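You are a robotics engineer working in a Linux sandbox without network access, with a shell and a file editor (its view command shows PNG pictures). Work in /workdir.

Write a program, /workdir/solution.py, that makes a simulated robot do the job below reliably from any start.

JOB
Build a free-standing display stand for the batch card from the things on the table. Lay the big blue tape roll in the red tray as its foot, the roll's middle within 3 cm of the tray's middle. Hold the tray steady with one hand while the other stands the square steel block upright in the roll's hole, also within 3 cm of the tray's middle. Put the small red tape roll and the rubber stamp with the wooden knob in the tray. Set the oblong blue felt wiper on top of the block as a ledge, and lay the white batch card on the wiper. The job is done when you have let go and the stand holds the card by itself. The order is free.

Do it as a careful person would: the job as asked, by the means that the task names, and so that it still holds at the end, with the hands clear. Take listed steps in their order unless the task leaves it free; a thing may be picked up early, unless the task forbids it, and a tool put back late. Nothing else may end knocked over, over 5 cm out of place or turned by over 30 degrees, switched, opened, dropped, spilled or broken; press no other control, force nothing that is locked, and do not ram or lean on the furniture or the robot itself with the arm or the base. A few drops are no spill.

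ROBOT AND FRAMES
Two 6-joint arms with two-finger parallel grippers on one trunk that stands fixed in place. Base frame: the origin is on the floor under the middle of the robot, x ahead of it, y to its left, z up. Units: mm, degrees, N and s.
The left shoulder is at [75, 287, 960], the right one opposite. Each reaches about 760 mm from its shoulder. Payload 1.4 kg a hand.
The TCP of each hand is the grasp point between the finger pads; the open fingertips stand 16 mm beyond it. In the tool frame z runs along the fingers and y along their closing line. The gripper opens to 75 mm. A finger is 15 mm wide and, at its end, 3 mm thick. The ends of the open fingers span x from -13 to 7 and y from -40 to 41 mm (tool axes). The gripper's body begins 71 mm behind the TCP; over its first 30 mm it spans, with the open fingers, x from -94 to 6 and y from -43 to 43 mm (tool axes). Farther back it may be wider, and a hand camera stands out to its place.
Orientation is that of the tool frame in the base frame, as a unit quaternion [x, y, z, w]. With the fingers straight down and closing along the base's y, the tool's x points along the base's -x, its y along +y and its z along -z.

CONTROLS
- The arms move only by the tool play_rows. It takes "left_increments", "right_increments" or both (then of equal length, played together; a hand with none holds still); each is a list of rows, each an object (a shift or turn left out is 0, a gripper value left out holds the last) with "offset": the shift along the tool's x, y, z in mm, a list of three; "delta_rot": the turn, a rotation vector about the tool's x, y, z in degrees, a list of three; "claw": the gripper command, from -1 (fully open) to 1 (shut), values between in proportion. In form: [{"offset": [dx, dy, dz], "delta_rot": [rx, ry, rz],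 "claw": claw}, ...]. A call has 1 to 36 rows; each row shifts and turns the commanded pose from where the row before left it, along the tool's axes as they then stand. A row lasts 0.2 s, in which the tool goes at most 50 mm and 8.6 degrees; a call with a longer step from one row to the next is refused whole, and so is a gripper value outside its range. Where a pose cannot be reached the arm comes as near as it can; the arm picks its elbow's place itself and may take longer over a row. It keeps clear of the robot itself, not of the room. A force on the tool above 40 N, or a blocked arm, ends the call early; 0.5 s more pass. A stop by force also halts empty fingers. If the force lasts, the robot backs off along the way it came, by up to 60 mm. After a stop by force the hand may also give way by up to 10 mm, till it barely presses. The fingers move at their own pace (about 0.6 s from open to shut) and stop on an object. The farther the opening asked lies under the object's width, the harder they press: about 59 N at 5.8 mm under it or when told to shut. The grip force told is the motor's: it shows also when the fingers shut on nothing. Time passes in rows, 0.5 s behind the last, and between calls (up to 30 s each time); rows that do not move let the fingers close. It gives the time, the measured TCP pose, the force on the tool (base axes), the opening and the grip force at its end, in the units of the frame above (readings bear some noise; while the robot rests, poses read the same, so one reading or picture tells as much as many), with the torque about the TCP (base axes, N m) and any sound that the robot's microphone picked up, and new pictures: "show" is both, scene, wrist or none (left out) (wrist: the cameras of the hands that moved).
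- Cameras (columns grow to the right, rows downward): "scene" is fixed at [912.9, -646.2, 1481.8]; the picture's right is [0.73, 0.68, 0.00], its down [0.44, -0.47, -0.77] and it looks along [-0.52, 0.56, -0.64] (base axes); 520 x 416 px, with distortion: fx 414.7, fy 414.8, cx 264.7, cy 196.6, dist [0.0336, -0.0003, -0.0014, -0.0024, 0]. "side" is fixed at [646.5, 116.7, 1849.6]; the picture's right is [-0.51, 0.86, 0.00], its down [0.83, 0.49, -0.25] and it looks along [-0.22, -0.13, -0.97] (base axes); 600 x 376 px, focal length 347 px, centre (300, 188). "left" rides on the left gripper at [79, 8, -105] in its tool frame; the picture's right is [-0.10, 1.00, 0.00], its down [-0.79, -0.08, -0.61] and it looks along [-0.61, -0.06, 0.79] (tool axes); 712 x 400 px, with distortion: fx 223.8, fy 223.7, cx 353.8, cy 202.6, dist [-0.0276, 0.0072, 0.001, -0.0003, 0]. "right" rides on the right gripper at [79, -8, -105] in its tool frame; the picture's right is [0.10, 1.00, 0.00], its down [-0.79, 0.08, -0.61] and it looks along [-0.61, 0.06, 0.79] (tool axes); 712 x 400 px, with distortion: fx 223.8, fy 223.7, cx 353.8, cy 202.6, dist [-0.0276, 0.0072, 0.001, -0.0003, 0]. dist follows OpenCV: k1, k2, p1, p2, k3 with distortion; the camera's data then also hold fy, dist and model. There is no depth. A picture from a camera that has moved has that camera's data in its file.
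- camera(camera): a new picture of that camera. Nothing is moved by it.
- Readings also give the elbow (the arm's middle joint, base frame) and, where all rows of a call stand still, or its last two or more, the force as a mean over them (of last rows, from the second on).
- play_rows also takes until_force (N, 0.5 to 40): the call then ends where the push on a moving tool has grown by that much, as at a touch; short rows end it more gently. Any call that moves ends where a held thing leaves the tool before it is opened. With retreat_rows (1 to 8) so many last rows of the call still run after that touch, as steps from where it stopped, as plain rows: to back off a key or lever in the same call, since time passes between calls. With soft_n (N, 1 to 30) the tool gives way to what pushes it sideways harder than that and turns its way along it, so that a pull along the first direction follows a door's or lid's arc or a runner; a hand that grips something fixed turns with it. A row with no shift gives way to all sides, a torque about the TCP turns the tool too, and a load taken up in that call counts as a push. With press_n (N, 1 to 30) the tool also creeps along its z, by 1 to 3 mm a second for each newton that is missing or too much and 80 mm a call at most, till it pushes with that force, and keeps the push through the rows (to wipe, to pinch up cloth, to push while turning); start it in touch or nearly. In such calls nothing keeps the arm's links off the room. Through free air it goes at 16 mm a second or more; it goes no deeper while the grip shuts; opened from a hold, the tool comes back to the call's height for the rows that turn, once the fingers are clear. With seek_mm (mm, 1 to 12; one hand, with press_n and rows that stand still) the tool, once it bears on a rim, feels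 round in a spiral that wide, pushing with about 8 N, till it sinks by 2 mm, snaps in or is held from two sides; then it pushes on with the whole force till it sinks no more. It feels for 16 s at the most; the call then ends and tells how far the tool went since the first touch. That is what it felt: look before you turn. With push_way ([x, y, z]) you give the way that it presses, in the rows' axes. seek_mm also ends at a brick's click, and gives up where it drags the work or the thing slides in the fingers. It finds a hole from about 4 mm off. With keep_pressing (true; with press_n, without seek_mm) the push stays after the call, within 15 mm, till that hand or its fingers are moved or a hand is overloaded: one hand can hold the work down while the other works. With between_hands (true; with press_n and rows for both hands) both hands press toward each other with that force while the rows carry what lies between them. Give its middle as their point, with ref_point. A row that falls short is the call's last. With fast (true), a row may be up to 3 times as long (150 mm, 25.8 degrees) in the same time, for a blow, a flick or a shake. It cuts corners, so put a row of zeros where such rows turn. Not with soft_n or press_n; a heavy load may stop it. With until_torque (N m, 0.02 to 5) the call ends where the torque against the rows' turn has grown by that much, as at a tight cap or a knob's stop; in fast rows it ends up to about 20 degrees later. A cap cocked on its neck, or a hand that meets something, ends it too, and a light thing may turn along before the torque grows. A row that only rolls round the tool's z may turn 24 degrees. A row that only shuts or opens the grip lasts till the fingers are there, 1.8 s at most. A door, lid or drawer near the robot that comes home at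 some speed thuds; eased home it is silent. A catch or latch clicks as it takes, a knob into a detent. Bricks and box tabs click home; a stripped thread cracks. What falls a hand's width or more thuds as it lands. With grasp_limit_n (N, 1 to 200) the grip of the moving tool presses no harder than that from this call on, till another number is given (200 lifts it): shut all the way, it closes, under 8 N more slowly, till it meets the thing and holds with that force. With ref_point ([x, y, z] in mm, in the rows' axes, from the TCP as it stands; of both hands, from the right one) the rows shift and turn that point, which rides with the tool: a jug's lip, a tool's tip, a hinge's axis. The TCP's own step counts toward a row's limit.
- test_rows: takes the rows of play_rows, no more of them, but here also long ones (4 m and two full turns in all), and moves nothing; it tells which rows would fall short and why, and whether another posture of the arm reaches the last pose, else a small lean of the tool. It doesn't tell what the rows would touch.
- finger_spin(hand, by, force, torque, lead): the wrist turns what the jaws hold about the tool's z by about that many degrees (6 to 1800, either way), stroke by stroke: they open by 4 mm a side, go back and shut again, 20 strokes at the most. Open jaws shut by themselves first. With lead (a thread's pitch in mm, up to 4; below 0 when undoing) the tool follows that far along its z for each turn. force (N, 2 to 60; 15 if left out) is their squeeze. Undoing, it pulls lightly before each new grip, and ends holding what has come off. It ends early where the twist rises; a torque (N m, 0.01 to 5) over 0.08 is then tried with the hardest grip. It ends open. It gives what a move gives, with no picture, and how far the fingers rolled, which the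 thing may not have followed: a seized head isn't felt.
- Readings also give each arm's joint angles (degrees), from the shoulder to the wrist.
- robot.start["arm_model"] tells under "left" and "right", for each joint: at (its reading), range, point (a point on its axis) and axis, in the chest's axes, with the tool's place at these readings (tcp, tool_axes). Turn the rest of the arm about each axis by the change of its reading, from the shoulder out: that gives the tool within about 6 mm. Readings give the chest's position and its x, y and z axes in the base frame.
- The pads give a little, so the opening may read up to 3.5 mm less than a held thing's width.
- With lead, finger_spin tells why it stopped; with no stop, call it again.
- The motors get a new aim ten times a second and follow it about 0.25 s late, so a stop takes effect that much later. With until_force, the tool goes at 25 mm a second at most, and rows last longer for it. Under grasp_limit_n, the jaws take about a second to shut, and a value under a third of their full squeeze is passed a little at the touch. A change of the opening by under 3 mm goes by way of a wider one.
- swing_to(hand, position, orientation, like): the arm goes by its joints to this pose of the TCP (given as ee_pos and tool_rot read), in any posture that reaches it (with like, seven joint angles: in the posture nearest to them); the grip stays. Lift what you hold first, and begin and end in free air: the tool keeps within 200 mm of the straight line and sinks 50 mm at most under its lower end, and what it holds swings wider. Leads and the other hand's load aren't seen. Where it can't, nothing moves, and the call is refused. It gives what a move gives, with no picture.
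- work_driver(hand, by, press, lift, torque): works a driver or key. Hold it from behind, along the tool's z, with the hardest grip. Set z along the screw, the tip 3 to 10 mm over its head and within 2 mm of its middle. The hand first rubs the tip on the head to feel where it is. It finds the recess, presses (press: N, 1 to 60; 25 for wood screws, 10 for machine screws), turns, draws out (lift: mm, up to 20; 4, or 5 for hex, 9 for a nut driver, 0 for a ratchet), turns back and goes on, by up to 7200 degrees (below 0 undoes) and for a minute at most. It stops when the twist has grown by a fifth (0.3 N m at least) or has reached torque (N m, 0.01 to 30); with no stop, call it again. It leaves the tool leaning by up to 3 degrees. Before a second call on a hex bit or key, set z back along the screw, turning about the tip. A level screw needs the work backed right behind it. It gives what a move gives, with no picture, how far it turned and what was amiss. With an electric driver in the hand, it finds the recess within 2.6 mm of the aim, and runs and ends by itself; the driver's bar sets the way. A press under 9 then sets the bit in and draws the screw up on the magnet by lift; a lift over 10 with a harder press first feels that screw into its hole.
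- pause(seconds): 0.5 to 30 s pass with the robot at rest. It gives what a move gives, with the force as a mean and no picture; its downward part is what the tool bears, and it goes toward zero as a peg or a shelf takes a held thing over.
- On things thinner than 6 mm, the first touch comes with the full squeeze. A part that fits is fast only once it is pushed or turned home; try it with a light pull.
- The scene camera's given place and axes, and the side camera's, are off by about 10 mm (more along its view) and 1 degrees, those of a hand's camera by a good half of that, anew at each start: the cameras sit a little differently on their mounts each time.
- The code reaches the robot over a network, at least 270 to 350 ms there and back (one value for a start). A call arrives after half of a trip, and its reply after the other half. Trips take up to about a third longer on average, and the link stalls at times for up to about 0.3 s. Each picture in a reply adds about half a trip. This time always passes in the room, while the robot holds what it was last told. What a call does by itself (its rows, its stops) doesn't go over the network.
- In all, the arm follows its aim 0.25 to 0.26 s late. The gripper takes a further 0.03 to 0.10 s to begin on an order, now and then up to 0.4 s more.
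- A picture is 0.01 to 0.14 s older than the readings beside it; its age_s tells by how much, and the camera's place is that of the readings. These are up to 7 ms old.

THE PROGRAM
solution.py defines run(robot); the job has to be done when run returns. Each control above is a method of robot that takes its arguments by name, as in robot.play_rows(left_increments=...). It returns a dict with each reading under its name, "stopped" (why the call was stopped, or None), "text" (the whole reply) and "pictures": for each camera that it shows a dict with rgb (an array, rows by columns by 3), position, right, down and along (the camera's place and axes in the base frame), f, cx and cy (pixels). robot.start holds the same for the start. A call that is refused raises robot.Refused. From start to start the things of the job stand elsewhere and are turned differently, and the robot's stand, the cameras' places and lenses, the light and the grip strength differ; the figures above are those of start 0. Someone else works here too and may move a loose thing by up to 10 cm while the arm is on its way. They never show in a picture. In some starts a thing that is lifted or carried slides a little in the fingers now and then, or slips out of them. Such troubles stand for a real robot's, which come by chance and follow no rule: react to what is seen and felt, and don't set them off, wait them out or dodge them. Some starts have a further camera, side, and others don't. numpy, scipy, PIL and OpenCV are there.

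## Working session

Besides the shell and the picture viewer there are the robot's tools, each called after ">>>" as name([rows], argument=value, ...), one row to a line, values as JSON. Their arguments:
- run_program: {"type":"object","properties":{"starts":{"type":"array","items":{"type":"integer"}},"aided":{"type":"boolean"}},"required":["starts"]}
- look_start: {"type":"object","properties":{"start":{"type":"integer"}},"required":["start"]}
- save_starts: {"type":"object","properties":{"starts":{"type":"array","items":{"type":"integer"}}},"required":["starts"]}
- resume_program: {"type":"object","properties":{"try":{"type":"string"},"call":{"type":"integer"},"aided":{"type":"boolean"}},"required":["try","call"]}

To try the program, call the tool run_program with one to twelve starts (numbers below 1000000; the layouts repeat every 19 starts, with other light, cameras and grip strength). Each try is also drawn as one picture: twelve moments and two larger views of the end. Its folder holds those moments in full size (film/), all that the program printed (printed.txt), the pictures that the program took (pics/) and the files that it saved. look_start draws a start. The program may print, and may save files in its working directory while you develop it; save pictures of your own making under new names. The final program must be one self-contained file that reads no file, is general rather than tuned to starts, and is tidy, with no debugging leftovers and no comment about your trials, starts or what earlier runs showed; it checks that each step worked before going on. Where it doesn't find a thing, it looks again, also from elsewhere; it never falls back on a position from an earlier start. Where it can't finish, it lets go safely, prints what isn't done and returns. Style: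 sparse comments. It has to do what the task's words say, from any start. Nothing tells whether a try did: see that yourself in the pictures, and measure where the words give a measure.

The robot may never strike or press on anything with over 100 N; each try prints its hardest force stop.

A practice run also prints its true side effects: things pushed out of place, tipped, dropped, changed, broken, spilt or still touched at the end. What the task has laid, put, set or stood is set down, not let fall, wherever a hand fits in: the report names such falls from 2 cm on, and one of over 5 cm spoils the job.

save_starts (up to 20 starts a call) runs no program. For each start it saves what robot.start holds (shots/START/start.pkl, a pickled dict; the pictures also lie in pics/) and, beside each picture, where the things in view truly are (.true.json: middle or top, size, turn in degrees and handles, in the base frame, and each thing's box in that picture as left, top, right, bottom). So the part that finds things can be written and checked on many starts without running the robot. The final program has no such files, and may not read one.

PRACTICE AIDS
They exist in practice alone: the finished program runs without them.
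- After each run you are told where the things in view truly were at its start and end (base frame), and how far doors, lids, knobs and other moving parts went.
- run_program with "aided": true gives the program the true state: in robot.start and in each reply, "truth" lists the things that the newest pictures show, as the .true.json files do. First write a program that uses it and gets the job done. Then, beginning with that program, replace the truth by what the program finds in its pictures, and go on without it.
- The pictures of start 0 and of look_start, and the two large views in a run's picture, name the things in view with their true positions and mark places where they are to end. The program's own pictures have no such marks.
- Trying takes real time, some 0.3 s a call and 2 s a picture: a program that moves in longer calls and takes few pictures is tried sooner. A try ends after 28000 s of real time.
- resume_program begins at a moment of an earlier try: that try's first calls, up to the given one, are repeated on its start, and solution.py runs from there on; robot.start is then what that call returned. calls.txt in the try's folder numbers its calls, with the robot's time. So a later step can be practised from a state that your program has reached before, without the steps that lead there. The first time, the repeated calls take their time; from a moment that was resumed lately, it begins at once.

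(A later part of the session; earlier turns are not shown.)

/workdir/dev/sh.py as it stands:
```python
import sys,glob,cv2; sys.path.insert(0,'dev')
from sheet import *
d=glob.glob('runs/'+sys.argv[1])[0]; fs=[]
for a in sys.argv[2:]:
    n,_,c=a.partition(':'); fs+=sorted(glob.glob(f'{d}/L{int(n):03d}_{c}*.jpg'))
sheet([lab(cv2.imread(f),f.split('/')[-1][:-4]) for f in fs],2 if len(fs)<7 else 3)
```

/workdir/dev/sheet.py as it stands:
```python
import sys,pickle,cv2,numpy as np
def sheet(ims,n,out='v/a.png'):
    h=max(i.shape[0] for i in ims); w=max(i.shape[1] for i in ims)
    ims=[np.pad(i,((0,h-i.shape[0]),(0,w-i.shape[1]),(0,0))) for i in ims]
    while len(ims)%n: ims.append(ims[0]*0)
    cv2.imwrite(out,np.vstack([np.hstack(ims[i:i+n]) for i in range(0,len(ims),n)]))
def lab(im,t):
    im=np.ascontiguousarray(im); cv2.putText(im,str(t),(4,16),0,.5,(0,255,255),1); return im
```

>>> run_program(starts=[78,90,100,101,102,103,104,105,106,107,108,110])

```text
start 78: the program ran to its end; ended at 444 s after 215 calls; force stops 0; side effects: none; picture: runs/018_start78/film.png
truly, at the start (base frame, mm): masking tape middle [582.0, -204.0, 792.0], turned 76.0 degrees; reject tray middle [557.0, 23.0, 805.0], turned 17.0 degrees; height gauge block middle [659.0, 215.0, 825.0], turned -162.0 degrees; insulating tape middle [584.0, 295.0, 789.0], turned 72.0 degrees; rubber stamp middle [537.0, -365.0, 819.0], turned -119.0 degrees; felt wiper middle [464.0, -203.0, 801.0], turned -89.0 degrees; batch card middle [460.0, 290.0, 811.0], turned -90.0 degrees; thermal paste tub middle [460.0, 290.0, 795.0], turned -90.0 degrees; main switch middle [475.0, -707.0, 852.0], turned to 0.0 degrees (shut -90.0, open 0.0); feed start button middle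 [450.0, -780.0, 847.0], slid to -0.0 (shut 0.0, open 5.0)
truly, at the end (base frame, mm): masking tape middle [559.0, 24.0, 796.0], turned 95.0 degrees; reject tray middle [557.0, 23.0, 805.0], turned 17.0 degrees; height gauge block middle [561.0, 23.0, 829.0], turned 142.0 degrees; insulating tape middle [454.0, 32.0, 793.0], turned 30.0 degrees; rubber stamp middle [466.0, -45.0, 823.0], turned -73.0 degrees; felt wiper middle [561.0, 25.0, 896.0], turned -137.0 degrees; batch card middle [560.0, 23.0, 918.0], turned -102.0 degrees; thermal paste tub middle [460.0, 290.0, 795.0], turned -90.0 degrees; main switch middle [475.0, -707.0, 852.0], turned to 0.0 degrees (shut -90.0, open 0.0)
truly, parts that move: main switch turns from -90 (shut) to 0 (open) degrees: 0 at the start, 0 to 0 on the way, 0 at the end; feed start button slides from 0 (shut) to 5 (open) mm: -0 at the start, -0 to -0 on the way, -0 at the end; pusher back button slides from 0 (shut) to 5 (open) mm: -0 at the start, -0 to -0 on the way, -0 at the end; stack press button slides from 0 (shut) to 5 (open) mm: -0 at the start, -0 to -0 on the way, -0 at the end; cell call button slides from 0 (shut) to 5 (open) mm: -0 at the start, -0 to -0 on the way, -0 at the end; clamp switch turns from -45 (shut) to 45 (open) degrees: -45 at the start, -45 to -45 on the way, -45 at the end; feed speed switch turns from -45 (shut) to 45 (open) degrees: -45 at the start, -45 to -45 on the way, -45 at the end; feed stop button slides from 0 (shut) to 5 (open) mm: -0 at the start, -0 to -0 on the way, -0 at the end
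The stand holds the card.

start 90: the program ran to its end; ended at 432 s after 220 calls; force stops 0; side effects: none; picture: runs/018_start90/film.png
truly, at the start (base frame, mm): masking tape middle [647.0, -306.0, 792.0], turned 26.0 degrees; reject tray middle [634.0, 12.0, 805.0], turned -100.0 degrees; height gauge block middle [632.0, 258.0, 825.0], turned 69.0 degrees; insulating tape middle [745.0, 415.0, 789.0], turned -93.0 degrees; rubber stamp middle [468.0, -465.0, 819.0], turned -173.0 degrees; felt wiper middle [496.0, -271.0, 801.0], turned 158.0 degrees; batch card middle [510.0, 290.0, 811.0], turned -90.0 degrees; thermal paste tub middle [510.0, 290.0, 795.0], turned -90.0 degrees; feed start button middle [500.0, -780.0, 847.0], slid to -0.0 (shut 0.0, open 5.0)
truly, at the end (base frame, mm): masking tape middle [635.0, 14.0, 796.0], turned 28.0 degrees; reject tray middle [634.0, 11.0, 805.0], turned -100.0 degrees; height gauge block middle [635.0, 12.0, 829.0], turned 65.0 degrees; insulating tape middle [605.0, -95.0, 793.0], turned -133.0 degrees; rubber stamp middle [612.0, 109.0, 823.0], turned -101.0 degrees; felt wiper middle [638.0, 12.0, 896.0], turned -151.0 degrees; batch card middle [638.0, 13.0, 918.0], turned -76.0 degrees; thermal paste tub middle [510.0, 290.0, 795.0], turned -90.0 degrees; main switch middle [525.0, -707.0, 852.0], turned to 0.0 degrees (shut -90.0, open 0.0)
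truly, parts that move: feed start button slides from 0 (shut) to 5 (open) mm: -0 at the start, -0 to -0 on the way, -0 at the end; main switch turns from -90 (shut) to 0 (open) degrees: 0 at the start, 0 to 0 on the way, 0 at the end; pusher back button slides from 0 (shut) to 5 (open) mm: -0 at the start, -0 to -0 on the way, -0 at the end; stack press button slides from 0 (shut) to 5 (open) mm: -0 at the start, -0 to -0 on the way, -0 at the end; cell call button slides from 0 (shut) to 5 (open) mm: -0 at the start, -0 to -0 on the way, -0 at the end; clamp switch turns from -45 (shut) to 45 (open) degrees: -45 at the start, -45 to -45 on the way, -45 at the end; feed stop button slides from 0 (shut) to 5 (open) mm: -0 at the start, -0 to -0 on the way, -0 at the end; feed speed switch turns from -45 (shut) to 45 (open) degrees: -45 at the start, -45 to -45 on the way, -45 at the end
The stand holds the card.

start 100: the program ran to its end; ended at 411 s after 223 calls; force stops 0; side effects: none; picture: runs/018_start100/film.png
truly, at the start (base frame, mm): masking tape middle [611.0, -291.0, 792.0], turned 99.0 degrees; reject tray middle [616.0, -25.0, 805.0], turned 87.0 degrees; height gauge block middle [592.0, 218.0, 825.0], turned 18.0 degrees; insulating tape middle [530.0, 341.0, 789.0], turned -18.0 degrees; rubber stamp middle [540.0, -493.0, 819.0], turned -152.0 degrees; felt wiper middle [483.0, -320.0, 801.0], turned -78.0 degrees; batch card middle [460.0, 240.0, 811.0], turned -90.0 degrees; thermal paste tub middle [460.0, 240.0, 795.0], turned -90.0 degrees; main switch middle [475.0, -757.0, 852.0], turned to 0.0 degrees (shut -90.0, open 0.0); feed start button middle [450.0, -830.0, 847.0], slid to -0.0 (shut 0.0, open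 5.0)
truly, at the end (base frame, mm): masking tape middle [618.0, -23.0, 796.0], turned 75.0 degrees; reject tray middle [617.0, -24.0, 805.0], turned 87.0 degrees; height gauge block middle [621.0, -25.0, 829.0], turned -33.0 degrees; insulating tape middle [584.0, 74.0, 793.0], turned -52.0 degrees; rubber stamp middle [575.0, -129.0, 823.0], turned -113.0 degrees; felt wiper middle [621.0, -25.0, 896.0], turned 37.0 degrees; batch card middle [619.0, -26.0, 918.0], turned -89.0 degrees; thermal paste tub middle [460.0, 240.0, 795.0], turned -90.0 degrees; busbar middle [575.0, 613.0, 787.0], turned -87.0 degrees; main switch middle [475.0, -757.0, 852.0], turned to 0.0 degrees (shut -90.0, open 0.0)
truly, parts that move: main switch turns from -90 (shut) to 0 (open) degrees: 0 at the start, 0 to 0 on the way, 0 at the end; feed start button slides from 0 (shut) to 5 (open) mm: -0 at the start, -0 to -0 on the way, -0 at the end; pusher back button slides from 0 (shut) to 5 (open) mm: -0 at the start, -0 to -0 on the way, -0 at the end; stack press button slides from 0 (shut) to 5 (open) mm: -0 at the start, -0 to -0 on the way, -0 at the end; cell call button slides from 0 (shut) to 5 (open) mm: -0 at the start, -0 to -0 on the way, -0 at the end; clamp switch turns from -45 (shut) to 45 (open) degrees: -45 at the start, -45 to -45 on the way, -45 at the end; feed speed switch turns from -45 (shut) to 45 (open) degrees: -45 at the start, -45 to -45 on the way, -45 at the end; middle cupboard right door turns from 0 (shut) to 110 (open) degrees: 0 at the start, 0 to 0 on the way, 0 at the end
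The stand holds the card.

start 101: the program ran to its end; ended at 396 s after 200 calls; force stops 0; side effects: none; picture: runs/018_start101/film.png
truly, at the start (base frame, mm): masking tape middle [558.0, -415.0, 792.0], turned -6.0 degrees; reject tray middle [475.0, -152.0, 805.0], turned 25.0 degrees; height gauge block middle [503.0, 50.0, 825.0], turned -147.0 degrees; insulating tape middle [519.0, 300.0, 789.0], turned 140.0 degrees; rubber stamp middle [439.0, -477.0, 819.0], turned -14.0 degrees; felt wiper middle [398.0, -371.0, 801.0], turned 160.0 degrees; batch card middle [410.0, 190.0, 811.0], turned -90.0 degrees; thermal paste tub middle [410.0, 190.0, 795.0], turned -90.0 degrees; main switch middle [425.0, -807.0, 852.0], turned to 0.0 degrees (shut -90.0, open 0.0); busbar middle [525.0, 563.0, 787.0], turned -87.0 degrees; busbar middle [573.0, 563.0, 787.0], turned -91.0 degrees; feed start button middle [400.0, -880.0, 847.0], slid to -0.0 (shut 0.0, open 5.0)
truly, at the end (base frame, mm): masking tape middle [481.0, -148.0, 796.0], turned 27.0 degrees; reject tray middle [475.0, -151.0, 805.0], turned 25.0 degrees; height gauge block middle [480.0, -151.0, 829.0], turned -150.0 degrees; insulating tape middle [372.0, -160.0, 793.0], turned 64.0 degrees; rubber stamp middle [592.0, -138.0, 823.0], turned 46.0 degrees; felt wiper middle [480.0, -150.0, 896.0], turned -160.0 degrees; batch card middle [478.0, -151.0, 918.0], turned -85.0 degrees; thermal paste tub middle [410.0, 190.0, 795.0], turned -90.0 degrees; busbar middle [525.0, 563.0, 787.0], turned -87.0 degrees; mica board middle [415.0, 690.0, 781.0], turned -88.0 degrees; busbar middle [525.0, 619.0, 787.0], turned -93.0 degrees; busbar middle [573.0,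 563.0, 787.0], turned -91.0 degrees; busbar tray middle [550.0, 620.0, 790.0], turned -90.0 degrees; pusher back button middle [660.0, -430.0, 832.0], slid to -0.0 (shut 0.0, open 5.0); busbar middle [573.0, 619.0, 787.0], turned -94.0 degrees; busbar middle [525.0, 675.0, 787.0], turned -94.0 degrees
truly, parts that move: main switch turns from -90 (shut) to 0 (open) degrees: 0 at the start, 0 to 0 on the way, 0 at the end; feed start button slides from 0 (shut) to 5 (open) mm: -0 at the start, -0 to -0 on the way, -0 at the end; pusher back button slides from 0 (shut) to 5 (open) mm: -0 at the start, -0 to -0 on the way, -0 at the end; stack press button slides from 0 (shut) to 5 (open) mm: -0 at the start, -0 to -0 on the way, -0 at the end; cell call button slides from 0 (shut) to 5 (open) mm: -0 at the start, -0 to -0 on the way, -0 at the end; clamp switch turns from -45 (shut) to 45 (open) degrees: -45 at the start, -45 to -45 on the way, -45 at the end; middle cupboard right door turns from 0 (shut) to 110 (open) degrees: 0 at the start, 0 to 0 on the way, 0 at the end; stack pusher slides from 90 (shut) to -500 (open) mm: 0 at the start, 0 to 0 on the way, 0 at the end
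The stand holds the card.

start 102: the program ran to its end; ended at 485 s after 236 calls; force stops 0; side effects: none; picture: runs/018_start102/film.png
truly, at the start (base frame, mm): masking tape middle [555.0, -348.0, 792.0], turned -101.0 degrees; reject tray middle [518.0, -149.0, 805.0], turned 6.0 degrees; height gauge block middle [473.0, 24.0, 825.0], turned -21.0 degrees; insulating tape middle [631.0, 274.0, 789.0], turned 3.0 degrees; rubber stamp middle [415.0, -504.0, 819.0], turned 152.0 degrees; felt wiper middle [379.0, -345.0, 801.0], turned -164.0 degrees; batch card middle [410.0, 190.0, 811.0], turned -90.0 degrees; thermal paste tub middle [410.0, 190.0, 795.0], turned -90.0 degrees; main switch middle [425.0, -807.0, 852.0], turned to 0.0 degrees (shut -90.0, open 0.0); feed start button middle [400.0, -880.0, 847.0], slid to -0.0 (shut 0.0, open 5.0)
truly, at the end (base frame, mm): masking tape middle [522.0, -148.0, 796.0], turned -67.0 degrees; reject tray middle [519.0, -149.0, 805.0], turned 6.0 degrees; height gauge block middle [522.0, -147.0, 829.0], turned -54.0 degrees; insulating tape middle [418.0, -125.0, 793.0], turned -40.0 degrees; rubber stamp middle [418.0, -197.0, 823.0], turned -153.0 degrees; felt wiper middle [521.0, -147.0, 896.0], turned -169.0 degrees; batch card middle [518.0, -148.0, 918.0], turned -90.0 degrees; thermal paste tub middle [410.0, 190.0, 795.0], turned -90.0 degrees; busbar middle [525.0, 563.0, 787.0], turned -87.0 degrees; mica board middle [415.0, 690.0, 781.0], turned -88.0 degrees; busbar middle [525.0, 619.0, 787.0], turned -93.0 degrees; busbar middle [573.0, 563.0, 787.0], turned -91.0 degrees; busbar tray middle [550.0, 620.0, 790.0], turned -90.0 degrees; pusher back button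 middle [660.0, -430.0, 832.0], slid to -0.0 (shut 0.0, open 5.0); busbar middle [525.0, 675.0, 787.0], turned -94.0 degrees; busbar middle [573.0, 619.0, 787.0], turned -94.0 degrees
truly, parts that move: main switch turns from -90 (shut) to 0 (open) degrees: 0 at the start, 0 to 0 on the way, 0 at the end; feed start button slides from 0 (shut) to 5 (open) mm: -0 at the start, -0 to -0 on the way, -0 at the end; pusher back button slides from 0 (shut) to 5 (open) mm: -0 at the start, -0 to -0 on the way, -0 at the end; stack press button slides from 0 (shut) to 5 (open) mm: -0 at the start, -0 to -0 on the way, -0 at the end; cell call button slides from 0 (shut) to 5 (open) mm: -0 at the start, -0 to -0 on the way, -0 at the end; clamp switch turns from -45 (shut) to 45 (open) degrees: -45 at the start, -45 to -45 on the way, -45 at the end; middle cupboard right door turns from 0 (shut) to 110 (open) degrees: 0 at the start, 0 to 0 on the way, 0 at the end; stack pusher slides from 90 (shut) to -500 (open) mm: 0 at the start, 0 to 0 on the way, 0 at the end
Trouble: stopped in row 9 (right hand): the held thing left the tool; the commanded pose is now the measured one
The stand holds the card.

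start 103: the program ran to its end; ended at 408 s after 208 calls; force stops 0; side effects: none; picture: runs/018_start103/film.png
truly, at the start (base frame, mm): masking tape middle [586.0, -395.0, 792.0], turned 167.0 degrees; reject tray middle [542.0, -71.0, 805.0], turned 160.0 degrees; height gauge block middle [619.0, 189.0, 825.0], turned -39.0 degrees; insulating tape middle [561.0, 421.0, 789.0], turned -54.0 degrees; rubber stamp middle [421.0, -436.0, 819.0], turned -105.0 degrees; felt wiper middle [445.0, -299.0, 801.0], turned 13.0 degrees; batch card middle [460.0, 240.0, 811.0], turned -90.0 degrees; thermal paste tub middle [460.0, 240.0, 795.0], turned -90.0 degrees; main switch middle [475.0, -757.0, 852.0], turned to 0.0 degrees (shut -90.0, open 0.0); feed start button middle [450.0, -830.0, 847.0], slid to -0.0 (shut 0.0, open 5.0)
truly, at the end (base frame, mm): masking tape middle [543.0, -70.0, 796.0], turned -142.0 degrees; reject tray middle [542.0, -71.0, 805.0], turned 160.0 degrees; height gauge block middle [543.0, -68.0, 829.0], turned -50.0 degrees; insulating tape middle [450.0, -11.0, 793.0], turned -115.0 degrees; rubber stamp middle [620.0, -139.0, 823.0], turned -61.0 degrees; felt wiper middle [543.0, -68.0, 896.0], turned 35.0 degrees; batch card middle [539.0, -68.0, 918.0], turned -105.0 degrees; thermal paste tub middle [460.0, 240.0, 795.0], turned -90.0 degrees; busbar middle [575.0, 613.0, 787.0], turned -87.0 degrees; main switch middle [475.0, -757.0, 852.0], turned to 0.0 degrees (shut -90.0, open 0.0)
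truly, parts that move: main switch turns from -90 (shut) to 0 (open) degrees: 0 at the start, 0 to 0 on the way, 0 at the end; feed start button slides from 0 (shut) to 5 (open) mm: -0 at the start, -0 to -0 on the way, -0 at the end; pusher back button slides from 0 (shut) to 5 (open) mm: -0 at the start, -0 to -0 on the way, -0 at the end; stack press button slides from 0 (shut) to 5 (open) mm: -0 at the start, -0 to -0 on the way, -0 at the end; cell call button slides from 0 (shut) to 5 (open) mm: -0 at the start, -0 to -0 on the way, -0 at the end; clamp switch turns from -45 (shut) to 45 (open) degrees: -45 at the start, -45 to -45 on the way, -45 at the end; feed speed switch turns from -45 (shut) to 45 (open) degrees: -45 at the start, -45 to -45 on the way, -45 at the end; middle cupboard right door turns from 0 (shut) to 110 (open) degrees: 0 at the start, 0 to 0 on the way, 0 at the end
The stand holds the card.

start 104: the program ran to its end; ended at 408 s after 207 calls; force stops 0; side effects: none; picture: runs/018_start104/film.png
truly, at the start (base frame, mm): masking tape middle [611.0, -321.0, 792.0], turned -21.0 degrees; reject tray middle [604.0, -62.0, 805.0], turned 87.0 degrees; height gauge block middle [555.0, 315.0, 825.0], turned 112.0 degrees; insulating tape middle [690.0, 389.0, 789.0], turned -119.0 degrees; rubber stamp middle [453.0, -511.0, 819.0], turned -82.0 degrees; felt wiper middle [441.0, -320.0, 801.0], turned -145.0 degrees; batch card middle [460.0, 240.0, 811.0], turned -90.0 degrees; thermal paste tub middle [460.0, 240.0, 795.0], turned -90.0 degrees; main switch middle [475.0, -757.0, 852.0], turned to 0.0 degrees (shut -90.0, open 0.0); feed start button middle [450.0, -830.0, 847.0], slid to -0.0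 (shut 0.0, open 5.0)
truly, at the end (base frame, mm): masking tape middle [607.0, -59.0, 796.0], turned -19.0 degrees; reject tray middle [604.0, -61.0, 805.0], turned 87.0 degrees; height gauge block middle [607.0, -57.0, 829.0], turned 62.0 degrees; insulating tape middle [599.0, 46.0, 793.0], turned -123.0 degrees; rubber stamp middle [572.0, -168.0, 823.0], turned -34.0 degrees; felt wiper middle [607.0, -55.0, 896.0], turned -149.0 degrees; batch card middle [606.0, -55.0, 918.0], turned -74.0 degrees; thermal paste tub middle [460.0, 240.0, 795.0], turned -90.0 degrees; busbar middle [575.0, 613.0, 787.0], turned -87.0 degrees; main switch middle [475.0, -757.0, 852.0], turned to 0.0 degrees (shut -90.0, open 0.0)
truly, parts that move: main switch turns from -90 (shut) to 0 (open) degrees: 0 at the start, 0 to 0 on the way, 0 at the end; feed start button slides from 0 (shut) to 5 (open) mm: -0 at the start, -0 to -0 on the way, -0 at the end; pusher back button slides from 0 (shut) to 5 (open) mm: -0 at the start, -0 to -0 on the way, -0 at the end; stack press button slides from 0 (shut) to 5 (open) mm: -0 at the start, -0 to -0 on the way, -0 at the end; cell call button slides from 0 (shut) to 5 (open) mm: -0 at the start, -0 to -0 on the way, -0 at the end; clamp switch turns from -45 (shut) to 45 (open) degrees: -45 at the start, -45 to -45 on the way, -45 at the end; feed speed switch turns from -45 (shut) to 45 (open) degrees: -45 at the start, -45 to -45 on the way, -45 at the end; middle cupboard right door turns from 0 (shut) to 110 (open) degrees: 0 at the start, 0 to 0 on the way, 0 at the end
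The stand holds the card.

start 105: the program ran to its end; ended at 467 s after 228 calls; force stops 0; side effects: none; picture: runs/018_start105/film.png
truly, at the start (base frame, mm): masking tape middle [521.0, -396.0, 792.0], turned 91.0 degrees; reject tray middle [543.0, -87.0, 805.0], turned 104.0 degrees; height gauge block middle [506.0, 134.0, 825.0], turned -72.0 degrees; insulating tape middle [650.0, 302.0, 789.0], turned -68.0 degrees; rubber stamp middle [383.0, -571.0, 819.0], turned 125.0 degrees; felt wiper middle [379.0, -351.0, 801.0], turned 60.0 degrees; batch card middle [410.0, 190.0, 811.0], turned -90.0 degrees; thermal paste tub middle [410.0, 190.0, 795.0], turned -90.0 degrees; main switch middle [425.0, -807.0, 852.0], turned to 0.0 degrees (shut -90.0, open 0.0)
truly, at the end (base frame, mm): masking tape middle [546.0, -85.0, 796.0], turned 120.0 degrees; reject tray middle [543.0, -87.0, 805.0], turned 104.0 degrees; height gauge block middle [547.0, -84.0, 829.0], turned -136.0 degrees; insulating tape middle [558.0, 25.0, 793.0], turned -104.0 degrees; rubber stamp middle [533.0, -201.0, 823.0], turned -168.0 degrees; felt wiper middle [546.0, -84.0, 896.0], turned 29.0 degrees; batch card middle [546.0, -85.0, 918.0], turned -81.0 degrees; thermal paste tub middle [410.0, 190.0, 795.0], turned -90.0 degrees; busbar middle [525.0, 563.0, 787.0], turned -87.0 degrees; mica board middle [415.0, 690.0, 781.0], turned -88.0 degrees; busbar middle [525.0, 619.0, 787.0], turned -93.0 degrees; busbar middle [573.0, 563.0, 787.0], turned -91.0 degrees; busbar tray middle [550.0, 620.0, 790.0], turned -90.0 degrees; pusher back button middle [660.0, -430.0, 832.0], slid to -0.0 (shut 0.0, open 5.0); busbar middle [573.0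, 619.0, 787.0], turned -94.0 degrees; busbar middle [525.0, 675.0, 787.0], turned -94.0 degrees
truly, parts that move: main switch turns from -90 (shut) to 0 (open) degrees: 0 at the start, 0 to 0 on the way, 0 at the end; pusher back button slides from 0 (shut) to 5 (open) mm: -0 at the start, -0 to -0 on the way, -0 at the end; stack press button slides from 0 (shut) to 5 (open) mm: -0 at the start, -0 to -0 on the way, -0 at the end; cell call button slides from 0 (shut) to 5 (open) mm: -0 at the start, -0 to -0 on the way, -0 at the end; clamp switch turns from -45 (shut) to 45 (open) degrees: -45 at the start, -45 to -45 on the way, -45 at the end; middle cupboard right door turns from 0 (shut) to 110 (open) degrees: 0 at the start, 0 to 0 on the way, 0 at the end; stack pusher slides from 90 (shut) to -500 (open) mm: 0 at the start, 0 to 0 on the way, 0 at the end; feed start button slides from 0 (shut) to 5 (open) mm: -0 at the start, -0 to -0 on the way, -0 at the end
Trouble: the blue roll is not seen where it was
The stand holds the card.

start 106: the program ran to its end; ended at 545 s after 260 calls; force stops 0; side effects: none; picture: runs/018_start106/film.png
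truly, at the start (base frame, mm): masking tape middle [591.0, -411.0, 792.0], turned -48.0 degrees; reject tray middle [520.0, 7.0, 805.0], turned -166.0 degrees; height gauge block middle [699.0, 186.0, 825.0], turned 41.0 degrees; insulating tape middle [609.0, 409.0, 789.0], turned 18.0 degrees; rubber stamp middle [446.0, -426.0, 819.0], turned 61.0 degrees; felt wiper middle [489.0, -213.0, 801.0], turned -94.0 degrees; batch card middle [460.0, 240.0, 811.0], turned -90.0 degrees; thermal paste tub middle [460.0, 240.0, 795.0], turned -90.0 degrees; main switch middle [475.0, -757.0, 852.0], turned to 0.0 degrees (shut -90.0, open 0.0); feed start button middle [450.0, -830.0, 847.0], slid to -0.0 (shut 0.0, open 5.0)
truly, at the end (base frame, mm): masking tape middle [524.0, 7.0, 796.0], turned 21.0 degrees; reject tray middle [520.0, 7.0, 805.0], turned -166.0 degrees; height gauge block middle [525.0, 9.0, 829.0], turned -66.0 degrees; insulating tape middle [419.0, 19.0, 793.0], turned -70.0 degrees; rubber stamp middle [426.0, -55.0, 823.0], turned 114.0 degrees; felt wiper middle [526.0, 11.0, 896.0], turned -145.0 degrees; batch card middle [526.0, 10.0, 918.0], turned -95.0 degrees; thermal paste tub middle [460.0, 240.0, 795.0], turned -90.0 degrees; busbar middle [575.0, 613.0, 787.0], turned -87.0 degrees; main switch middle [475.0, -757.0, 852.0], turned to 0.0 degrees (shut -90.0, open 0.0)
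truly, parts that move: main switch turns from -90 (shut) to 0 (open) degrees: 0 at the start, 0 to 0 on the way, 0 at the end; feed start button slides from 0 (shut) to 5 (open) mm: -0 at the start, -0 to -0 on the way, -0 at the end; pusher back button slides from 0 (shut) to 5 (open) mm: -0 at the start, -0 to -0 on the way, -0 at the end; stack press button slides from 0 (shut) to 5 (open) mm: -0 at the start, -0 to -0 on the way, -0 at the end; cell call button slides from 0 (shut) to 5 (open) mm: -0 at the start, -0 to -0 on the way, -0 at the end; clamp switch turns from -45 (shut) to 45 (open) degrees: -45 at the start, -45 to -45 on the way, -45 at the end; feed speed switch turns from -45 (shut) to 45 (open) degrees: -45 at the start, -45 to -45 on the way, -45 at the end; middle cupboard right door turns from 0 (shut) to 110 (open) degrees: 0 at the start, 0 to 0 on the way, 0 at the end
Trouble: the red roll is not seen where it was
Trouble: the stamp is not seen where it was
The stand holds the card.

start 107: the program ran to its end; ended at 407 s after 211 calls; force stops 0; side effects: none; picture: runs/018_start107/film.png
truly, at the start (base frame, mm): masking tape middle [673.0, -347.0, 792.0], turned -9.0 degrees; reject tray middle [589.0, -141.0, 805.0], turned -8.0 degrees; height gauge block middle [676.0, 105.0, 825.0], turned -99.0 degrees; insulating tape middle [715.0, 231.0, 789.0], turned 105.0 degrees; rubber stamp middle [469.0, -570.0, 819.0], turned -147.0 degrees; felt wiper middle [536.0, -342.0, 801.0], turned -103.0 degrees; batch card middle [510.0, 190.0, 811.0], turned -90.0 degrees; thermal paste tub middle [510.0, 190.0, 795.0], turned -90.0 degrees
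truly, at the end (base frame, mm): masking tape middle [590.0, -140.0, 796.0], turned -28.0 degrees; reject tray middle [590.0, -141.0, 805.0], turned -8.0 degrees; height gauge block middle [589.0, -139.0, 829.0], turned -122.0 degrees; insulating tape middle [499.0, -103.0, 793.0], turned 117.0 degrees; rubber stamp middle [682.0, -195.0, 823.0], turned -87.0 degrees; felt wiper middle [590.0, -137.0, 896.0], turned -158.0 degrees; batch card middle [589.0, -136.0, 918.0], turned -88.0 degrees; thermal paste tub middle [511.0, 190.0, 795.0], turned -91.0 degrees
truly, parts that move: pusher back button slides from 0 (shut) to 5 (open) mm: -0 at the start, -0 to -0 on the way, -0 at the end; stack press button slides from 0 (shut) to 5 (open) mm: -0 at the start, -0 to -0 on the way, -0 at the end; cell call button slides from 0 (shut) to 5 (open) mm: -0 at the start, -0 to -0 on the way, -0 at the end; clamp switch turns from -45 (shut) to 45 (open) degrees: -45 at the start, -45 to -45 on the way, -45 at the end; main switch turns from -90 (shut) to 0 (open) degrees: 0 at the start, 0 to 0 on the way, 0 at the end; feed start button slides from 0 (shut) to 5 (open) mm: -0 at the start, -0 to -0 on the way, -0 at the end; middle cupboard right door turns from 0 (shut) to 110 (open) degrees: 0 at the start, 0 to 0 on the way, 0 at the end; middle cupboard left door turns from 0 (shut) to 110 (open) degrees: 0 at the start, 0 to 0 on the way, 0 at the end
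The stand holds the card.

start 108: the program ran to its end; ended at 428 s after 212 calls; force stops 0; side effects: none; picture: runs/018_start108/film.png
truly, at the start (base frame, mm): masking tape middle [581.0, -288.0, 792.0], turned 86.0 degrees; reject tray middle [543.0, -65.0, 805.0], turned -179.0 degrees; height gauge block middle [605.0, 232.0, 825.0], turned -180.0 degrees; insulating tape middle [605.0, 462.0, 789.0], turned 123.0 degrees; rubber stamp middle [557.0, -434.0, 819.0], turned 104.0 degrees; felt wiper middle [454.0, -216.0, 801.0], turned -1.0 degrees; batch card middle [460.0, 290.0, 811.0], turned -90.0 degrees; main switch middle [475.0, -707.0, 852.0], turned to 0.0 degrees (shut -90.0, open 0.0); thermal paste tub middle [460.0, 290.0, 795.0], turned -90.0 degrees; feed start button middle [450.0, -780.0, 847.0], slid to -0.0 (shut 0.0, open 5.0)
truly, at the end (base frame, mm): masking tape middle [547.0, -65.0, 796.0], turned 107.0 degrees; reject tray middle [543.0, -65.0, 805.0], turned -179.0 degrees; height gauge block middle [548.0, -65.0, 829.0], turned 136.0 degrees; insulating tape middle [448.0, -32.0, 793.0], turned 44.0 degrees; rubber stamp middle [439.0, -108.0, 823.0], turned 150.0 degrees; felt wiper middle [548.0, -64.0, 896.0], turned 31.0 degrees; batch card middle [548.0, -63.0, 918.0], turned -89.0 degrees; thermal paste tub middle [460.0, 290.0, 795.0], turned -90.0 degrees; main switch middle [475.0, -707.0, 852.0], turned to 0.0 degrees (shut -90.0, open 0.0)
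truly, parts that move: main switch turns from -90 (shut) to 0 (open) degrees: 0 at the start, 0 to 0 on the way, 0 at the end; feed start button slides from 0 (shut) to 5 (open) mm: -0 at the start, -0 to -0 on the way, -0 at the end; pusher back button slides from 0 (shut) to 5 (open) mm: -0 at the start, -0 to -0 on the way, -0 at the end; stack press button slides from 0 (shut) to 5 (open) mm: -0 at the start, -0 to -0 on the way, -0 at the end; cell call button slides from 0 (shut) to 5 (open) mm: -0 at the start, -0 to -0 on the way, -0 at the end; clamp switch turns from -45 (shut) to 45 (open) degrees: -45 at the start, -45 to -45 on the way, -45 at the end; feed speed switch turns from -45 (shut) to 45 (open) degrees: -45 at the start, -45 to -45 on the way, -45 at the end; feed stop button slides from 0 (shut) to 5 (open) mm: -0 at the start, -0 to -0 on the way, -0 at the end
The stand holds the card.

start 110: the program ran to its end; ended at 392 s after 206 calls; force stops 0; side effects: none; picture: runs/018_start110/film.png
truly, at the start (base frame, mm): masking tape middle [547.0, -291.0, 792.0], turned -168.0 degrees; reject tray middle [505.0, -70.0, 805.0], turned -2.0 degrees; height gauge block middle [547.0, 230.0, 825.0], turned -19.0 degrees; insulating tape middle [467.0, 436.0, 789.0], turned 38.0 degrees; rubber stamp middle [512.0, -393.0, 819.0], turned 11.0 degrees; felt wiper middle [393.0, -278.0, 801.0], turned 143.0 degrees; batch card middle [410.0, 290.0, 811.0], turned -90.0 degrees; main switch middle [425.0, -707.0, 852.0], turned to 0.0 degrees (shut -90.0, open 0.0); thermal paste tub middle [410.0, 290.0, 795.0], turned -90.0 degrees; feed start button middle [400.0, -780.0, 847.0], slid to -0.0 (shut 0.0, open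 5.0); feed stop button middle [400.0, -840.0, 847.0], slid to -0.0 (shut 0.0, open 5.0); feed speed switch middle [480.0, -820.0, 853.0], turned to -45.0 degrees (shut -45.0, open 45.0); clamp switch middle [660.0, -508.0, 838.0], turned to -45.0 degrees (shut -45.0, open 45.0); cell call button middle [660.0, -440.0, 832.0], slid to -0.0 (shut 0.0, open 5.0)
truly, at the end (base frame, mm): masking tape middle [507.0, -69.0, 796.0], turned -165.0 degrees; reject tray middle [506.0, -69.0, 805.0], turned -2.0 degrees; height gauge block middle [509.0, -68.0, 829.0], turned -42.0 degrees; insulating tape middle [411.0, -28.0, 793.0], turned -35.0 degrees; rubber stamp middle [400.0, -103.0, 823.0], turned 50.0 degrees; felt wiper middle [509.0, -69.0, 896.0], turned -147.0 degrees; batch card middle [506.0, -72.0, 918.0], turned -98.0 degrees; thermal paste tub middle [410.0, 290.0, 795.0], turned -90.0 degrees; main switch middle [425.0, -707.0, 852.0], turned to 0.0 degrees (shut -90.0, open 0.0); busbar middle [525.0, 663.0, 787.0], turned -87.0 degrees; feed start button middle [400.0, -780.0, 847.0], slid to -0.0 (shut 0.0, open 5.0); stack press button middle [660.0, -385.0, 832.0], slid to -0.0 (shut 0.0, open 5.0); cell call button middle [660.0, -440.0, 832.0], slid to -0.0 (shut 0.0, open 5.0); pusher back button middle [660.0, -330.0, 832.0], slid to -0.0 (shut 0.0, open 5.0); clamp switch middle [660.0, -508.0, 838.0], turned to -45.0 degrees (shut -45.0, open 45.0)
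truly, parts that move: main switch turns from -90 (shut) to 0 (open) degrees: 0 at the start, 0 to 0 on the way, 0 at the end; feed start button slides from 0 (shut) to 5 (open) mm: -0 at the start, -0 to -0 on the way, -0 at the end; feed stop button slides from 0 (shut) to 5 (open) mm: -0 at the start, -0 to -0 on the way, -0 at the end; feed speed switch turns from -45 (shut) to 45 (open) degrees: -45 at the start, -45 to -45 on the way, -45 at the end; clamp switch turns from -45 (shut) to 45 (open) degrees: -45 at the start, -45 to -45 on the way, -45 at the end; cell call button slides from 0 (shut) to 5 (open) mm: -0 at the start, -0 to -0 on the way, -0 at the end; stack pusher slides from 90 (shut) to -500 (open) mm: 0 at the start, 0 to 0 on the way, 0 at the end; pusher back button slides from 0 (shut) to 5 (open) mm: -0 at the start, -0 to -0 on the way, -0 at the end
The stand holds the card.
```

```bash
cd /workdir; cp -r src old/src_v7; for r in 102 105 106; do echo == $r; grep -n -B7 -A1 'PRINT Trouble' runs/018_start$r/log.txt | cut -c1-250; grep -n 'FIND' runs/018_start$r/log.txt | tail -n +14 | grep -v '\[\] ' | cut -c1-220; done; grep -n 'inspect\|FIND block' runs/018_start*/log.txt | cut -c1-150
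```

```text
== 102
45-#21 t71.2 right 7 pos [ 537 -394  801] q [-11  47  79  34  -3   6] lag [-0.1  0.2 -0.2  0.1  0.1  0.2] mm [0.1 0.4 1. ] F [-1  0  2] gap 47.6 0.1
46-  L11 ri:tray 0.46/282/0! ri:blue  0.99/752/0
47-  .. close_in [-0.2  0.1 -0.8  0.1 -0.1 -0.1] 0.1s
48-#23 t73.6 right 3 pos [ 536 -394  801] q [-11  47  79  34  -3   6] lag [-0.  -0.   0.  -0.1  0.  -0.2] mm [-0.5  0.6 -0.4] F [-4  1  1] gap 17.6 60.2
49-#24 t75.0 right 3 pos [ 538 -395  801] q [-11  48  79  34  -3   6] lag [ 0.1 -0.1  0.2  0.1  0.1 -0.1] mm [ 0.9 -1.  -0.1] F [-1  1  1] gap 17.6 60.0
50-#25 t78.1 right 9 pos [ 540 -395  840] q [-11  44  75  40  -3   6] lag [-0.   0.1  0.6  0.1  0.1 -0.1] mm [ 3.6 -0.7  3.4] F [0 0 0] gap 0.0 46.2
51-  ODD #25 play_rows stopped in row 9 (right hand): the held thing left the tool; the commanded pose is now the measured one []
52:PRINT Trouble: stopped in row 9 (right hand): the held thing left the tool; the commanded pose is now the measured one
53->> free_hands []
78:FIND blue roll new [(4.24, [556, -357, 780], 0), (4.24, [556, -357, 780], 0), (4.23, [556, -357, 780], 0), (4.23, [556, -357, 780], 0)] 25.9s
== 105
36-  .. best ('left', 'blue roll', 100.0, 'tilt 40', [-35, 62, 58, 19, 3, -2]) 0.0s
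37-  .. best ('right', 'blue roll', 0.2, 'tilt 20', [19, 51, 70, 32, 2, -1]) 0.1s
38->> pick ['right', 'blue roll']
39->> grasp ['right', 'blue roll']
40-#17 t64.7 right 17 pos [ 493 -443  878] q [-19  29  92  33   0   4] lag [-0.2 -0.  -0.2 -0.   0.1 -0.2] mm [-0.5  2.1 -1.3] F [-4  2  0] gap 48.2 0.1
41-  L9 ri:tray 0.84/318/1 ri:blue  0.01/745/0! ri:machi 0.74/45/2
42-  L10 sc:tray 1.00/369/0 sc:blue  0.03/191/0! sc:red r 0.93/166/0 sc:wiper 1.00/88/0 sc:stamp 0.87/51/0 sc:machi 1.00/22/0 sc:card 0.98/168/0 sc:block 0.70/113/0 si:tray 0.94/477/0 si:blue  0.03/233/0! si:red r 0.97/143/0 si:wiper 1.00/127/0 si:ma
43:PRINT Trouble: the blue roll is not seen where it was
44->> free_hands []
67:FIND blue roll was -2.55 [(3.84, [567, -321, 779], 1), (3.83, [566, -321, 780], 0), (3.81, [567, -321, 779], 1), (3.8, [566, -321, 780], 0)] 25.9s
== 106
161->> pick ['left', 'red roll']
162->> grasp ['left', 'red roll']
163-#110 t206.2 left 25 pos [589 405 861] q [12 49 64 40 -2 -2] lag [ 0.   0.1 -0.7  0.6 -0.1  0. ] mm [-0.6 -0.  -2. ] F [-6 -2 -1] gap 74.5 0.0
164-  L30 le:left  0.68/557/0 le:red r 0.97/370/0
165-#112 t209.0 left 7 pos [599 408 827] q [12 54 63 36 -2 -2] lag [-0.1  0.1 -0.  -0.1  0.1  0. ] mm [-0.4  0.5  0.4] F [-6 -1  0] gap 74.5 0.1
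166-  L31 le:left  0.70/557/0 le:red r 0.00/402/0!
167-  L32 sc:tray 0.99/411/0 sc:blue  0.87/171/0 sc:red r 0.00/65/0! sc:wiper 1.00/126/0 sc:stamp 0.85/135/0 sc:machi 0.84/43/0 sc:card 0.95/118/0 sc:block 0.57/84/0 si:tray 0.96/407/0 si:blue  0.87/230/0 si:red r 0.00/46/0! si:wiper 1.00/109/0 si:st
168:PRINT Trouble: the red roll is not seen where it was
169->> free_hands []
--
268-#177 t356.6 right 7 pos [425 -57 846] q [33 33 93 34  2 -2] lag [-0.1 -0.   0.1 -0.3  0.1 -0.2] mm [-0.8  0.3  0.3] F [0 1 3] gap 30.1 25.5
269-#178 t357.8 right 2 pos [425 -57 846] q [33 33 93 34  2 -2] lag [-0.  -0.   0.1 -0.3 -0.2  0.1] mm [-0.7  0.2  0.3] F [-2  0  3] gap 30.1 25.9
270->> let_go ['right']
271-#179 t359.6 right 3 pos [425 -57 845] q [33 33 93 34  2 -3] lag [ 0.1 -0.  -0.1  0.1 -0.4  0.2] mm [-0.1  0.2 -0.4] F [-1 -1  1] gap 75.1 0.1
272-#180 t362.9 right 12 pos [416 -64 907] q [33 27 88 45  2 -3] lag [ 0.1 -0.2  0.   0.  -0.4  0.2] mm [-0.1  0.2 -1.6] F [ 1  0 -3] gap 75.1 0.0
273-  L55 sc:tray 0.98/377/0 sc:blue  0.85/171/0 sc:red r 0.72/41/0 sc:wiper 1.00/126/0 sc:stamp 0.43/98/0! sc:machi 0.76/43/0 sc:card 0.95/118/0 sc:block 0.58/84/0 si:tray 0.93/349/0 si:blue  0.88/230/0 si:red r 0.85/46/0 si:wiper 1.00/109/0 si:stam
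274-  L56 le:left  0.77/557/0 le:tray 0.74/363/0 le:blue  0.81/163/1 le:red r 0.97/65/0 le:wiper 0.83/84/0 le:stamp 0.43/177/0! le:machi 0.08/26/0! le:card 0.95/133/2 le:block 0.59/110/0
275:PRINT Trouble: the stamp is not seen where it was
276->> free_hands []
196:FIND red roll was -2.11 [(3.76, [605, 469, 779], 2), (3.61, [606, 470, 778], 1), (3.61, [606, 469, 778], 1), (3.58, [606, 470, 780], 0)] 18.9s
302:FIND stamp was -0.21 [(0.96, [420, -57, 784], 1), (0.95, [420, -57, 784], 1), (0.94, [420, -57, 784], 1), (0.92, [421, -57, 784], 0)] 30.8s
runs/018_start100/log.txt:32:FIND block new [(0.69, [585, 214, 780], 0), (0.51, [585, 214, 780], 0), (-0.29, [587, 164, 780], 0), (-0.33, [358, -41, 7
runs/018_start101/log.txt:32:FIND block new [(1.96, [506, 54, 780], 0), (1.79, [506, 54, 780], 0), (-0.15, [745, 355, 780], 0), (-0.18, [468, 4, 780],
runs/018_start102/log.txt:32:FIND block new [(1.98, [473, 21, 780], 0), (1.86, [473, 21, 780], 0), (-0.21, [402, 220, 780], 0), (-0.25, [517, 547, 780
runs/018_start102/log.txt:84:FIND block was 2.45 [] 0.1s
runs/018_start103/log.txt:32:FIND block new [(1.21, [609, 198, 780], 0), (1.08, [609, 197, 780], 0), (0.15, [592, 163, 780], 0), (0.01, [605, 192, 780
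runs/018_start104/log.txt:32:FIND block new [(1.14, [551, 320, 780], 0), (1.13, [551, 320, 780], 0), (-0.35, [357, 31, 780], 0), (-0.37, [360, 80, 780
runs/018_start105/log.txt:32:FIND block new [(1.17, [514, 141, 780], 0), (1.15, [514, 141, 780], 0), (-0.02, [752, 333, 780], 0), (-0.05, [752, 361, 7
runs/018_start105/log.txt:73:FIND block was 1.09 [] 0.1s
runs/018_start106/log.txt:32:FIND block new [(0.54, [696, 186, 780], 0), (0.52, [696, 186, 780], 0), (0.08, [669, 157, 780], 0), (-0.2, [669, 157, 780
runs/018_start106/log.txt:201:FIND block was 0.96 [] 0.1s
runs/018_start106/log.txt:305:FIND block was 1.46 [] 0.1s
runs/018_start107/log.txt:32:FIND block new [(0.46, [676, 108, 780], 0), (0.4, [677, 108, 780], 0), (-0.38, [370, 473, 780], 0), (-0.62, [367, 473, 78
runs/018_start108/log.txt:32:FIND block new [(0.12, [601, 234, 780], 0), (0.02, [600, 234, 780], 0), (-0.4, [392, -123, 784], 0), (-0.47, [359, 160, 7
runs/018_start108/log.txt:33:>> inspect []
runs/018_start108/log.txt:42:FIND block new [(0.41, [601, 235, 780], 0), (0.25, [600, 235, 780], 0), (-0.47, [359, 160, 780], 0), (-0.52, [392, -123, 
runs/018_start110/log.txt:32:FIND block new [(1.2, [549, 234, 780], 0), (1.12, [549, 234, 780], 0), (1.05, [549, 234, 780], 0), (0.93, [549, 234, 780]
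runs/018_start78/log.txt:32:FIND block new [(0.03, [660, 211, 780], 0), (0.01, [659, 212, 780], 0), (-0.2, [340, 440, 780], 0), (-0.22, [340, 440, 780
runs/018_start78/log.txt:33:>> inspect []
runs/018_start78/log.txt:42:FIND block new [(0.53, [659, 213, 780], 0), (0.5, [660, 212, 780], 0), (-0.21, [790, 425, 780], 0), (-0.24, [790, 425, 780
runs/018_start90/log.txt:32:FIND block new [(0.98, [630, 253, 780], 0), (0.92, [630, 252, 780], 0), (-0.11, [645, 285, 780], 0), (-0.33, [607, 196, 78
```

```bash
cd /workdir && sed -n 244,268p runs/018_start106/log.txt | cut -c1-200; python dev/sh.py 018_start106 50 51 52 53 54 55:r; cat dev/drop.py
```

```text
>> pick ['right', 'stamp']
>> grasp ['right', 'stamp']
#161 t327.1 right 14 pos [ 432 -423  911] q [-18  19  98  43   1  -1] lag [ 0.  -0.2  0.2 -0.3 -0.1  0. ] mm [-0.4  0.2 -0.8] F [-3  0  0] gap 74.9 0.1
  L48 ri:right 0.78/580/0 ri:tray 0.95/180/0 ri:wiper 1.00/450/2 ri:stamp 0.94/296/0 ri:machi 0.86/32/3
#163 t329.9 right 7 pos [ 439 -423  874] q [-18  23 102  36   1  -1] lag [-0.1 -0.1  0.  -0.1  0.1 -0.4] mm [-0.3  0.9 -0.8] F [-1  0  1] gap 74.9 0.0
  L49 ri:right 0.80/580/0 ri:wiper 1.00/346/0 ri:stamp 0.99/348/0 ri:machi 0.87/34/3
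  .. close_in [0.8 0.8 0.3 0.  0.4 0.1] 0.1s
#165 t332.7 right 7 pos [ 444 -426  843] q [-18  26 104  29   1  -2] lag [-0.   0.2 -0.  -0.1  0.1  0.2] mm [-0.2 -0.1  0.8] F [-1  0  2] gap 74.9 0.0
  L50 ri:right 0.89/580/0 ri:wiper 1.00/298/0 ri:stamp 0.96/419/0 ri:machi 0.97/35/2
  .. close_in [-0.   0.5 -0.9  0.   0.1 -0.2] 0.2s
#167 t336.5 right 3 pos [ 443 -426  842] q [-18  26 104  29   1  -1] lag [ 0.1 -0.2  0.   0.   0.   0. ] mm [-0.5 -0.6 -1. ] F [-2  1  1] gap 30.1 26.0
#168 t337.7 right 2 pos [ 443 -427  842] q [-18  26 104  29   1  -2] lag [ 0.1 -0.2  0.   0.1 -0.1  0.1] mm [-0.  -0.5 -0.9] F [2 0 2] gap 30.1 25.8
#169 t340.3 right 9 pos [ 443 -426  876] q [-18  23 100  36   1  -1] lag [ 0.1 -0.2 -0.1  0.   0.   0. ] mm [-0.9 -0.5 -1.6] F [ 1  0 -2] gap 30.1 26.1
  L51 ri:wiper 1.00/345/0 ri:stamp 0.09/278/0!
>> set_down ['right', 'stamp', 'tray']
  .. best ('right', 'stamp', 0.5, 'tilt 20', [33, 33, 93, 34, 1, -2]) 0.1s
#171 t348.6 right 32 pos [425 -55 895] q [33 30 87 43  2 -3] lag [ 0.   0.   0.  -0.1 -0.6  0.3] mm [-0.6  0.9  0.4] F [-3 -2  0] gap 30.1 25.4
  L52 ri:tray 0.92/590/0 ri:blue  0.48/137/1! ri:red r 0.89/119/0 ri:wiper 1.00/309/1 ri:stamp 0.24/277/0! ri:card 0.98/190/1 ri:block 0.88/57/0
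#173 t351.1 right 5 pos [423 -56 881] q [34 30 89 41  2 -2] lag [-0.1 -0.1 -0.2  0.1  0.  -0.2] mm [-1.   0.4 -1.7] F [-2 -1  0] gap 30.1 25.9
  L53 ri:tray 0.85/603/0 ri:blue  0.59/90/1 ri:red r 1.00/120/0 ri:wiper 1.00/319/0 ri:stamp 0.20/276/0! ri:card 0.98/192/0 ri:block 0.65/67/0
  .. close_in [ 0.9  1.5  1.4 -0.1  0.2  0.1] 0.2s
#175 t353.8 right 6 pos [425 -56 856] q [33 32 92 36  2 -2] lag [-0.1  0.2 -0.   0.   0.2 -0.1] mm [0.3 0.2 1.4] F [0 0 2] gap 30.1 26.0
  L54 ri:tray 0.92/586/0 ri:red r 1.00/125/0 ri:wiper 0.95/317/0 ri:stamp 0.21/279/0! ri:card 0.98/195/0 ri:block 0.63/95/0
  .. close_in [-0.9  1.  -1.3 -0.  -0.2  0.1] 0.2s
#177 t356.6 right 7 pos [425 -57 846] q [33 33 93 34  2 -2] lag [-0.1 -0.   0.1 -0.3  0.1 -0.2] mm [-0.8  0.3  0.3] F [0 1 3] gap 30.1 25.5


# ---- development only: open the hand on the way, to practise the recovery
_DROPS=['block']*6+['stamp']*3+['wiper','wiper','blue roll','blue roll','red roll']
class _Dropper:
    def __init__(s,r):
        s.r=r; s.start=dict(r.start,pictures={c:p for c,p in r.start['pictures'].items() if c!='side'}); s.Refused=r.Refused
        s.rng=np.random.default_rng(int(abs(sum(r.start['pictures']['scene']['position']))*10)+_SEED)
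        s.thing=s.rng.choice(_DROPS); s.share=s.rng.uniform(0.1,1); s.tip=s.share<0.6; s.done=False; s.armed=False
        note('DROP planned',s.thing,s.share)
    def __getattr__(s,k): return getattr(s.r,k)
_follow=Arm.follow; _travel=Job.travel
def _tr(J,hand,tool,gap=None):
    D=J.robot.r; D.armed=not D.done and J.arms[hand].held==D.thing
    return _travel(J,hand,tool,gap)
def _fo(a,path,**kw):
    D=a.robot.r
    if not D.armed: return _follow(a,path,**kw)
    D.armed=False; D.done=True
    _follow(a,path[:max(1,int(len(path)*D.share))],**kw)
    if D.tip:
        az=D.rng.uniform(0,360,12); T=np.array([nudged(a.tool(),[38*np.cos(z*DEG),38*np.sin(z*DEG),0,0,0,0]) for z in az])
        P=Planner(a.world,a.hand); c=P.strain(T)+P.crowding(a.world.joints_for(a.hand,T),40); a.move(T[np.argmin(np.maximum(c,8))])
    print('DROP',a.held,a.world.frame(a.held)[:3,3].round())
    a.robot.play_rows(**{a.hand+'_increments':[{'claw':-1},{},{},{}]})
    a.check(dict(a.robot.play_rows(**{a.hand+'_increments':[{'claw':1},{},{}]}),stopped='let fall on purpose'))
Arm.follow=_fo; Job.travel=_tr
_run=run
def run(robot): _run(_Dropper(robot))
```

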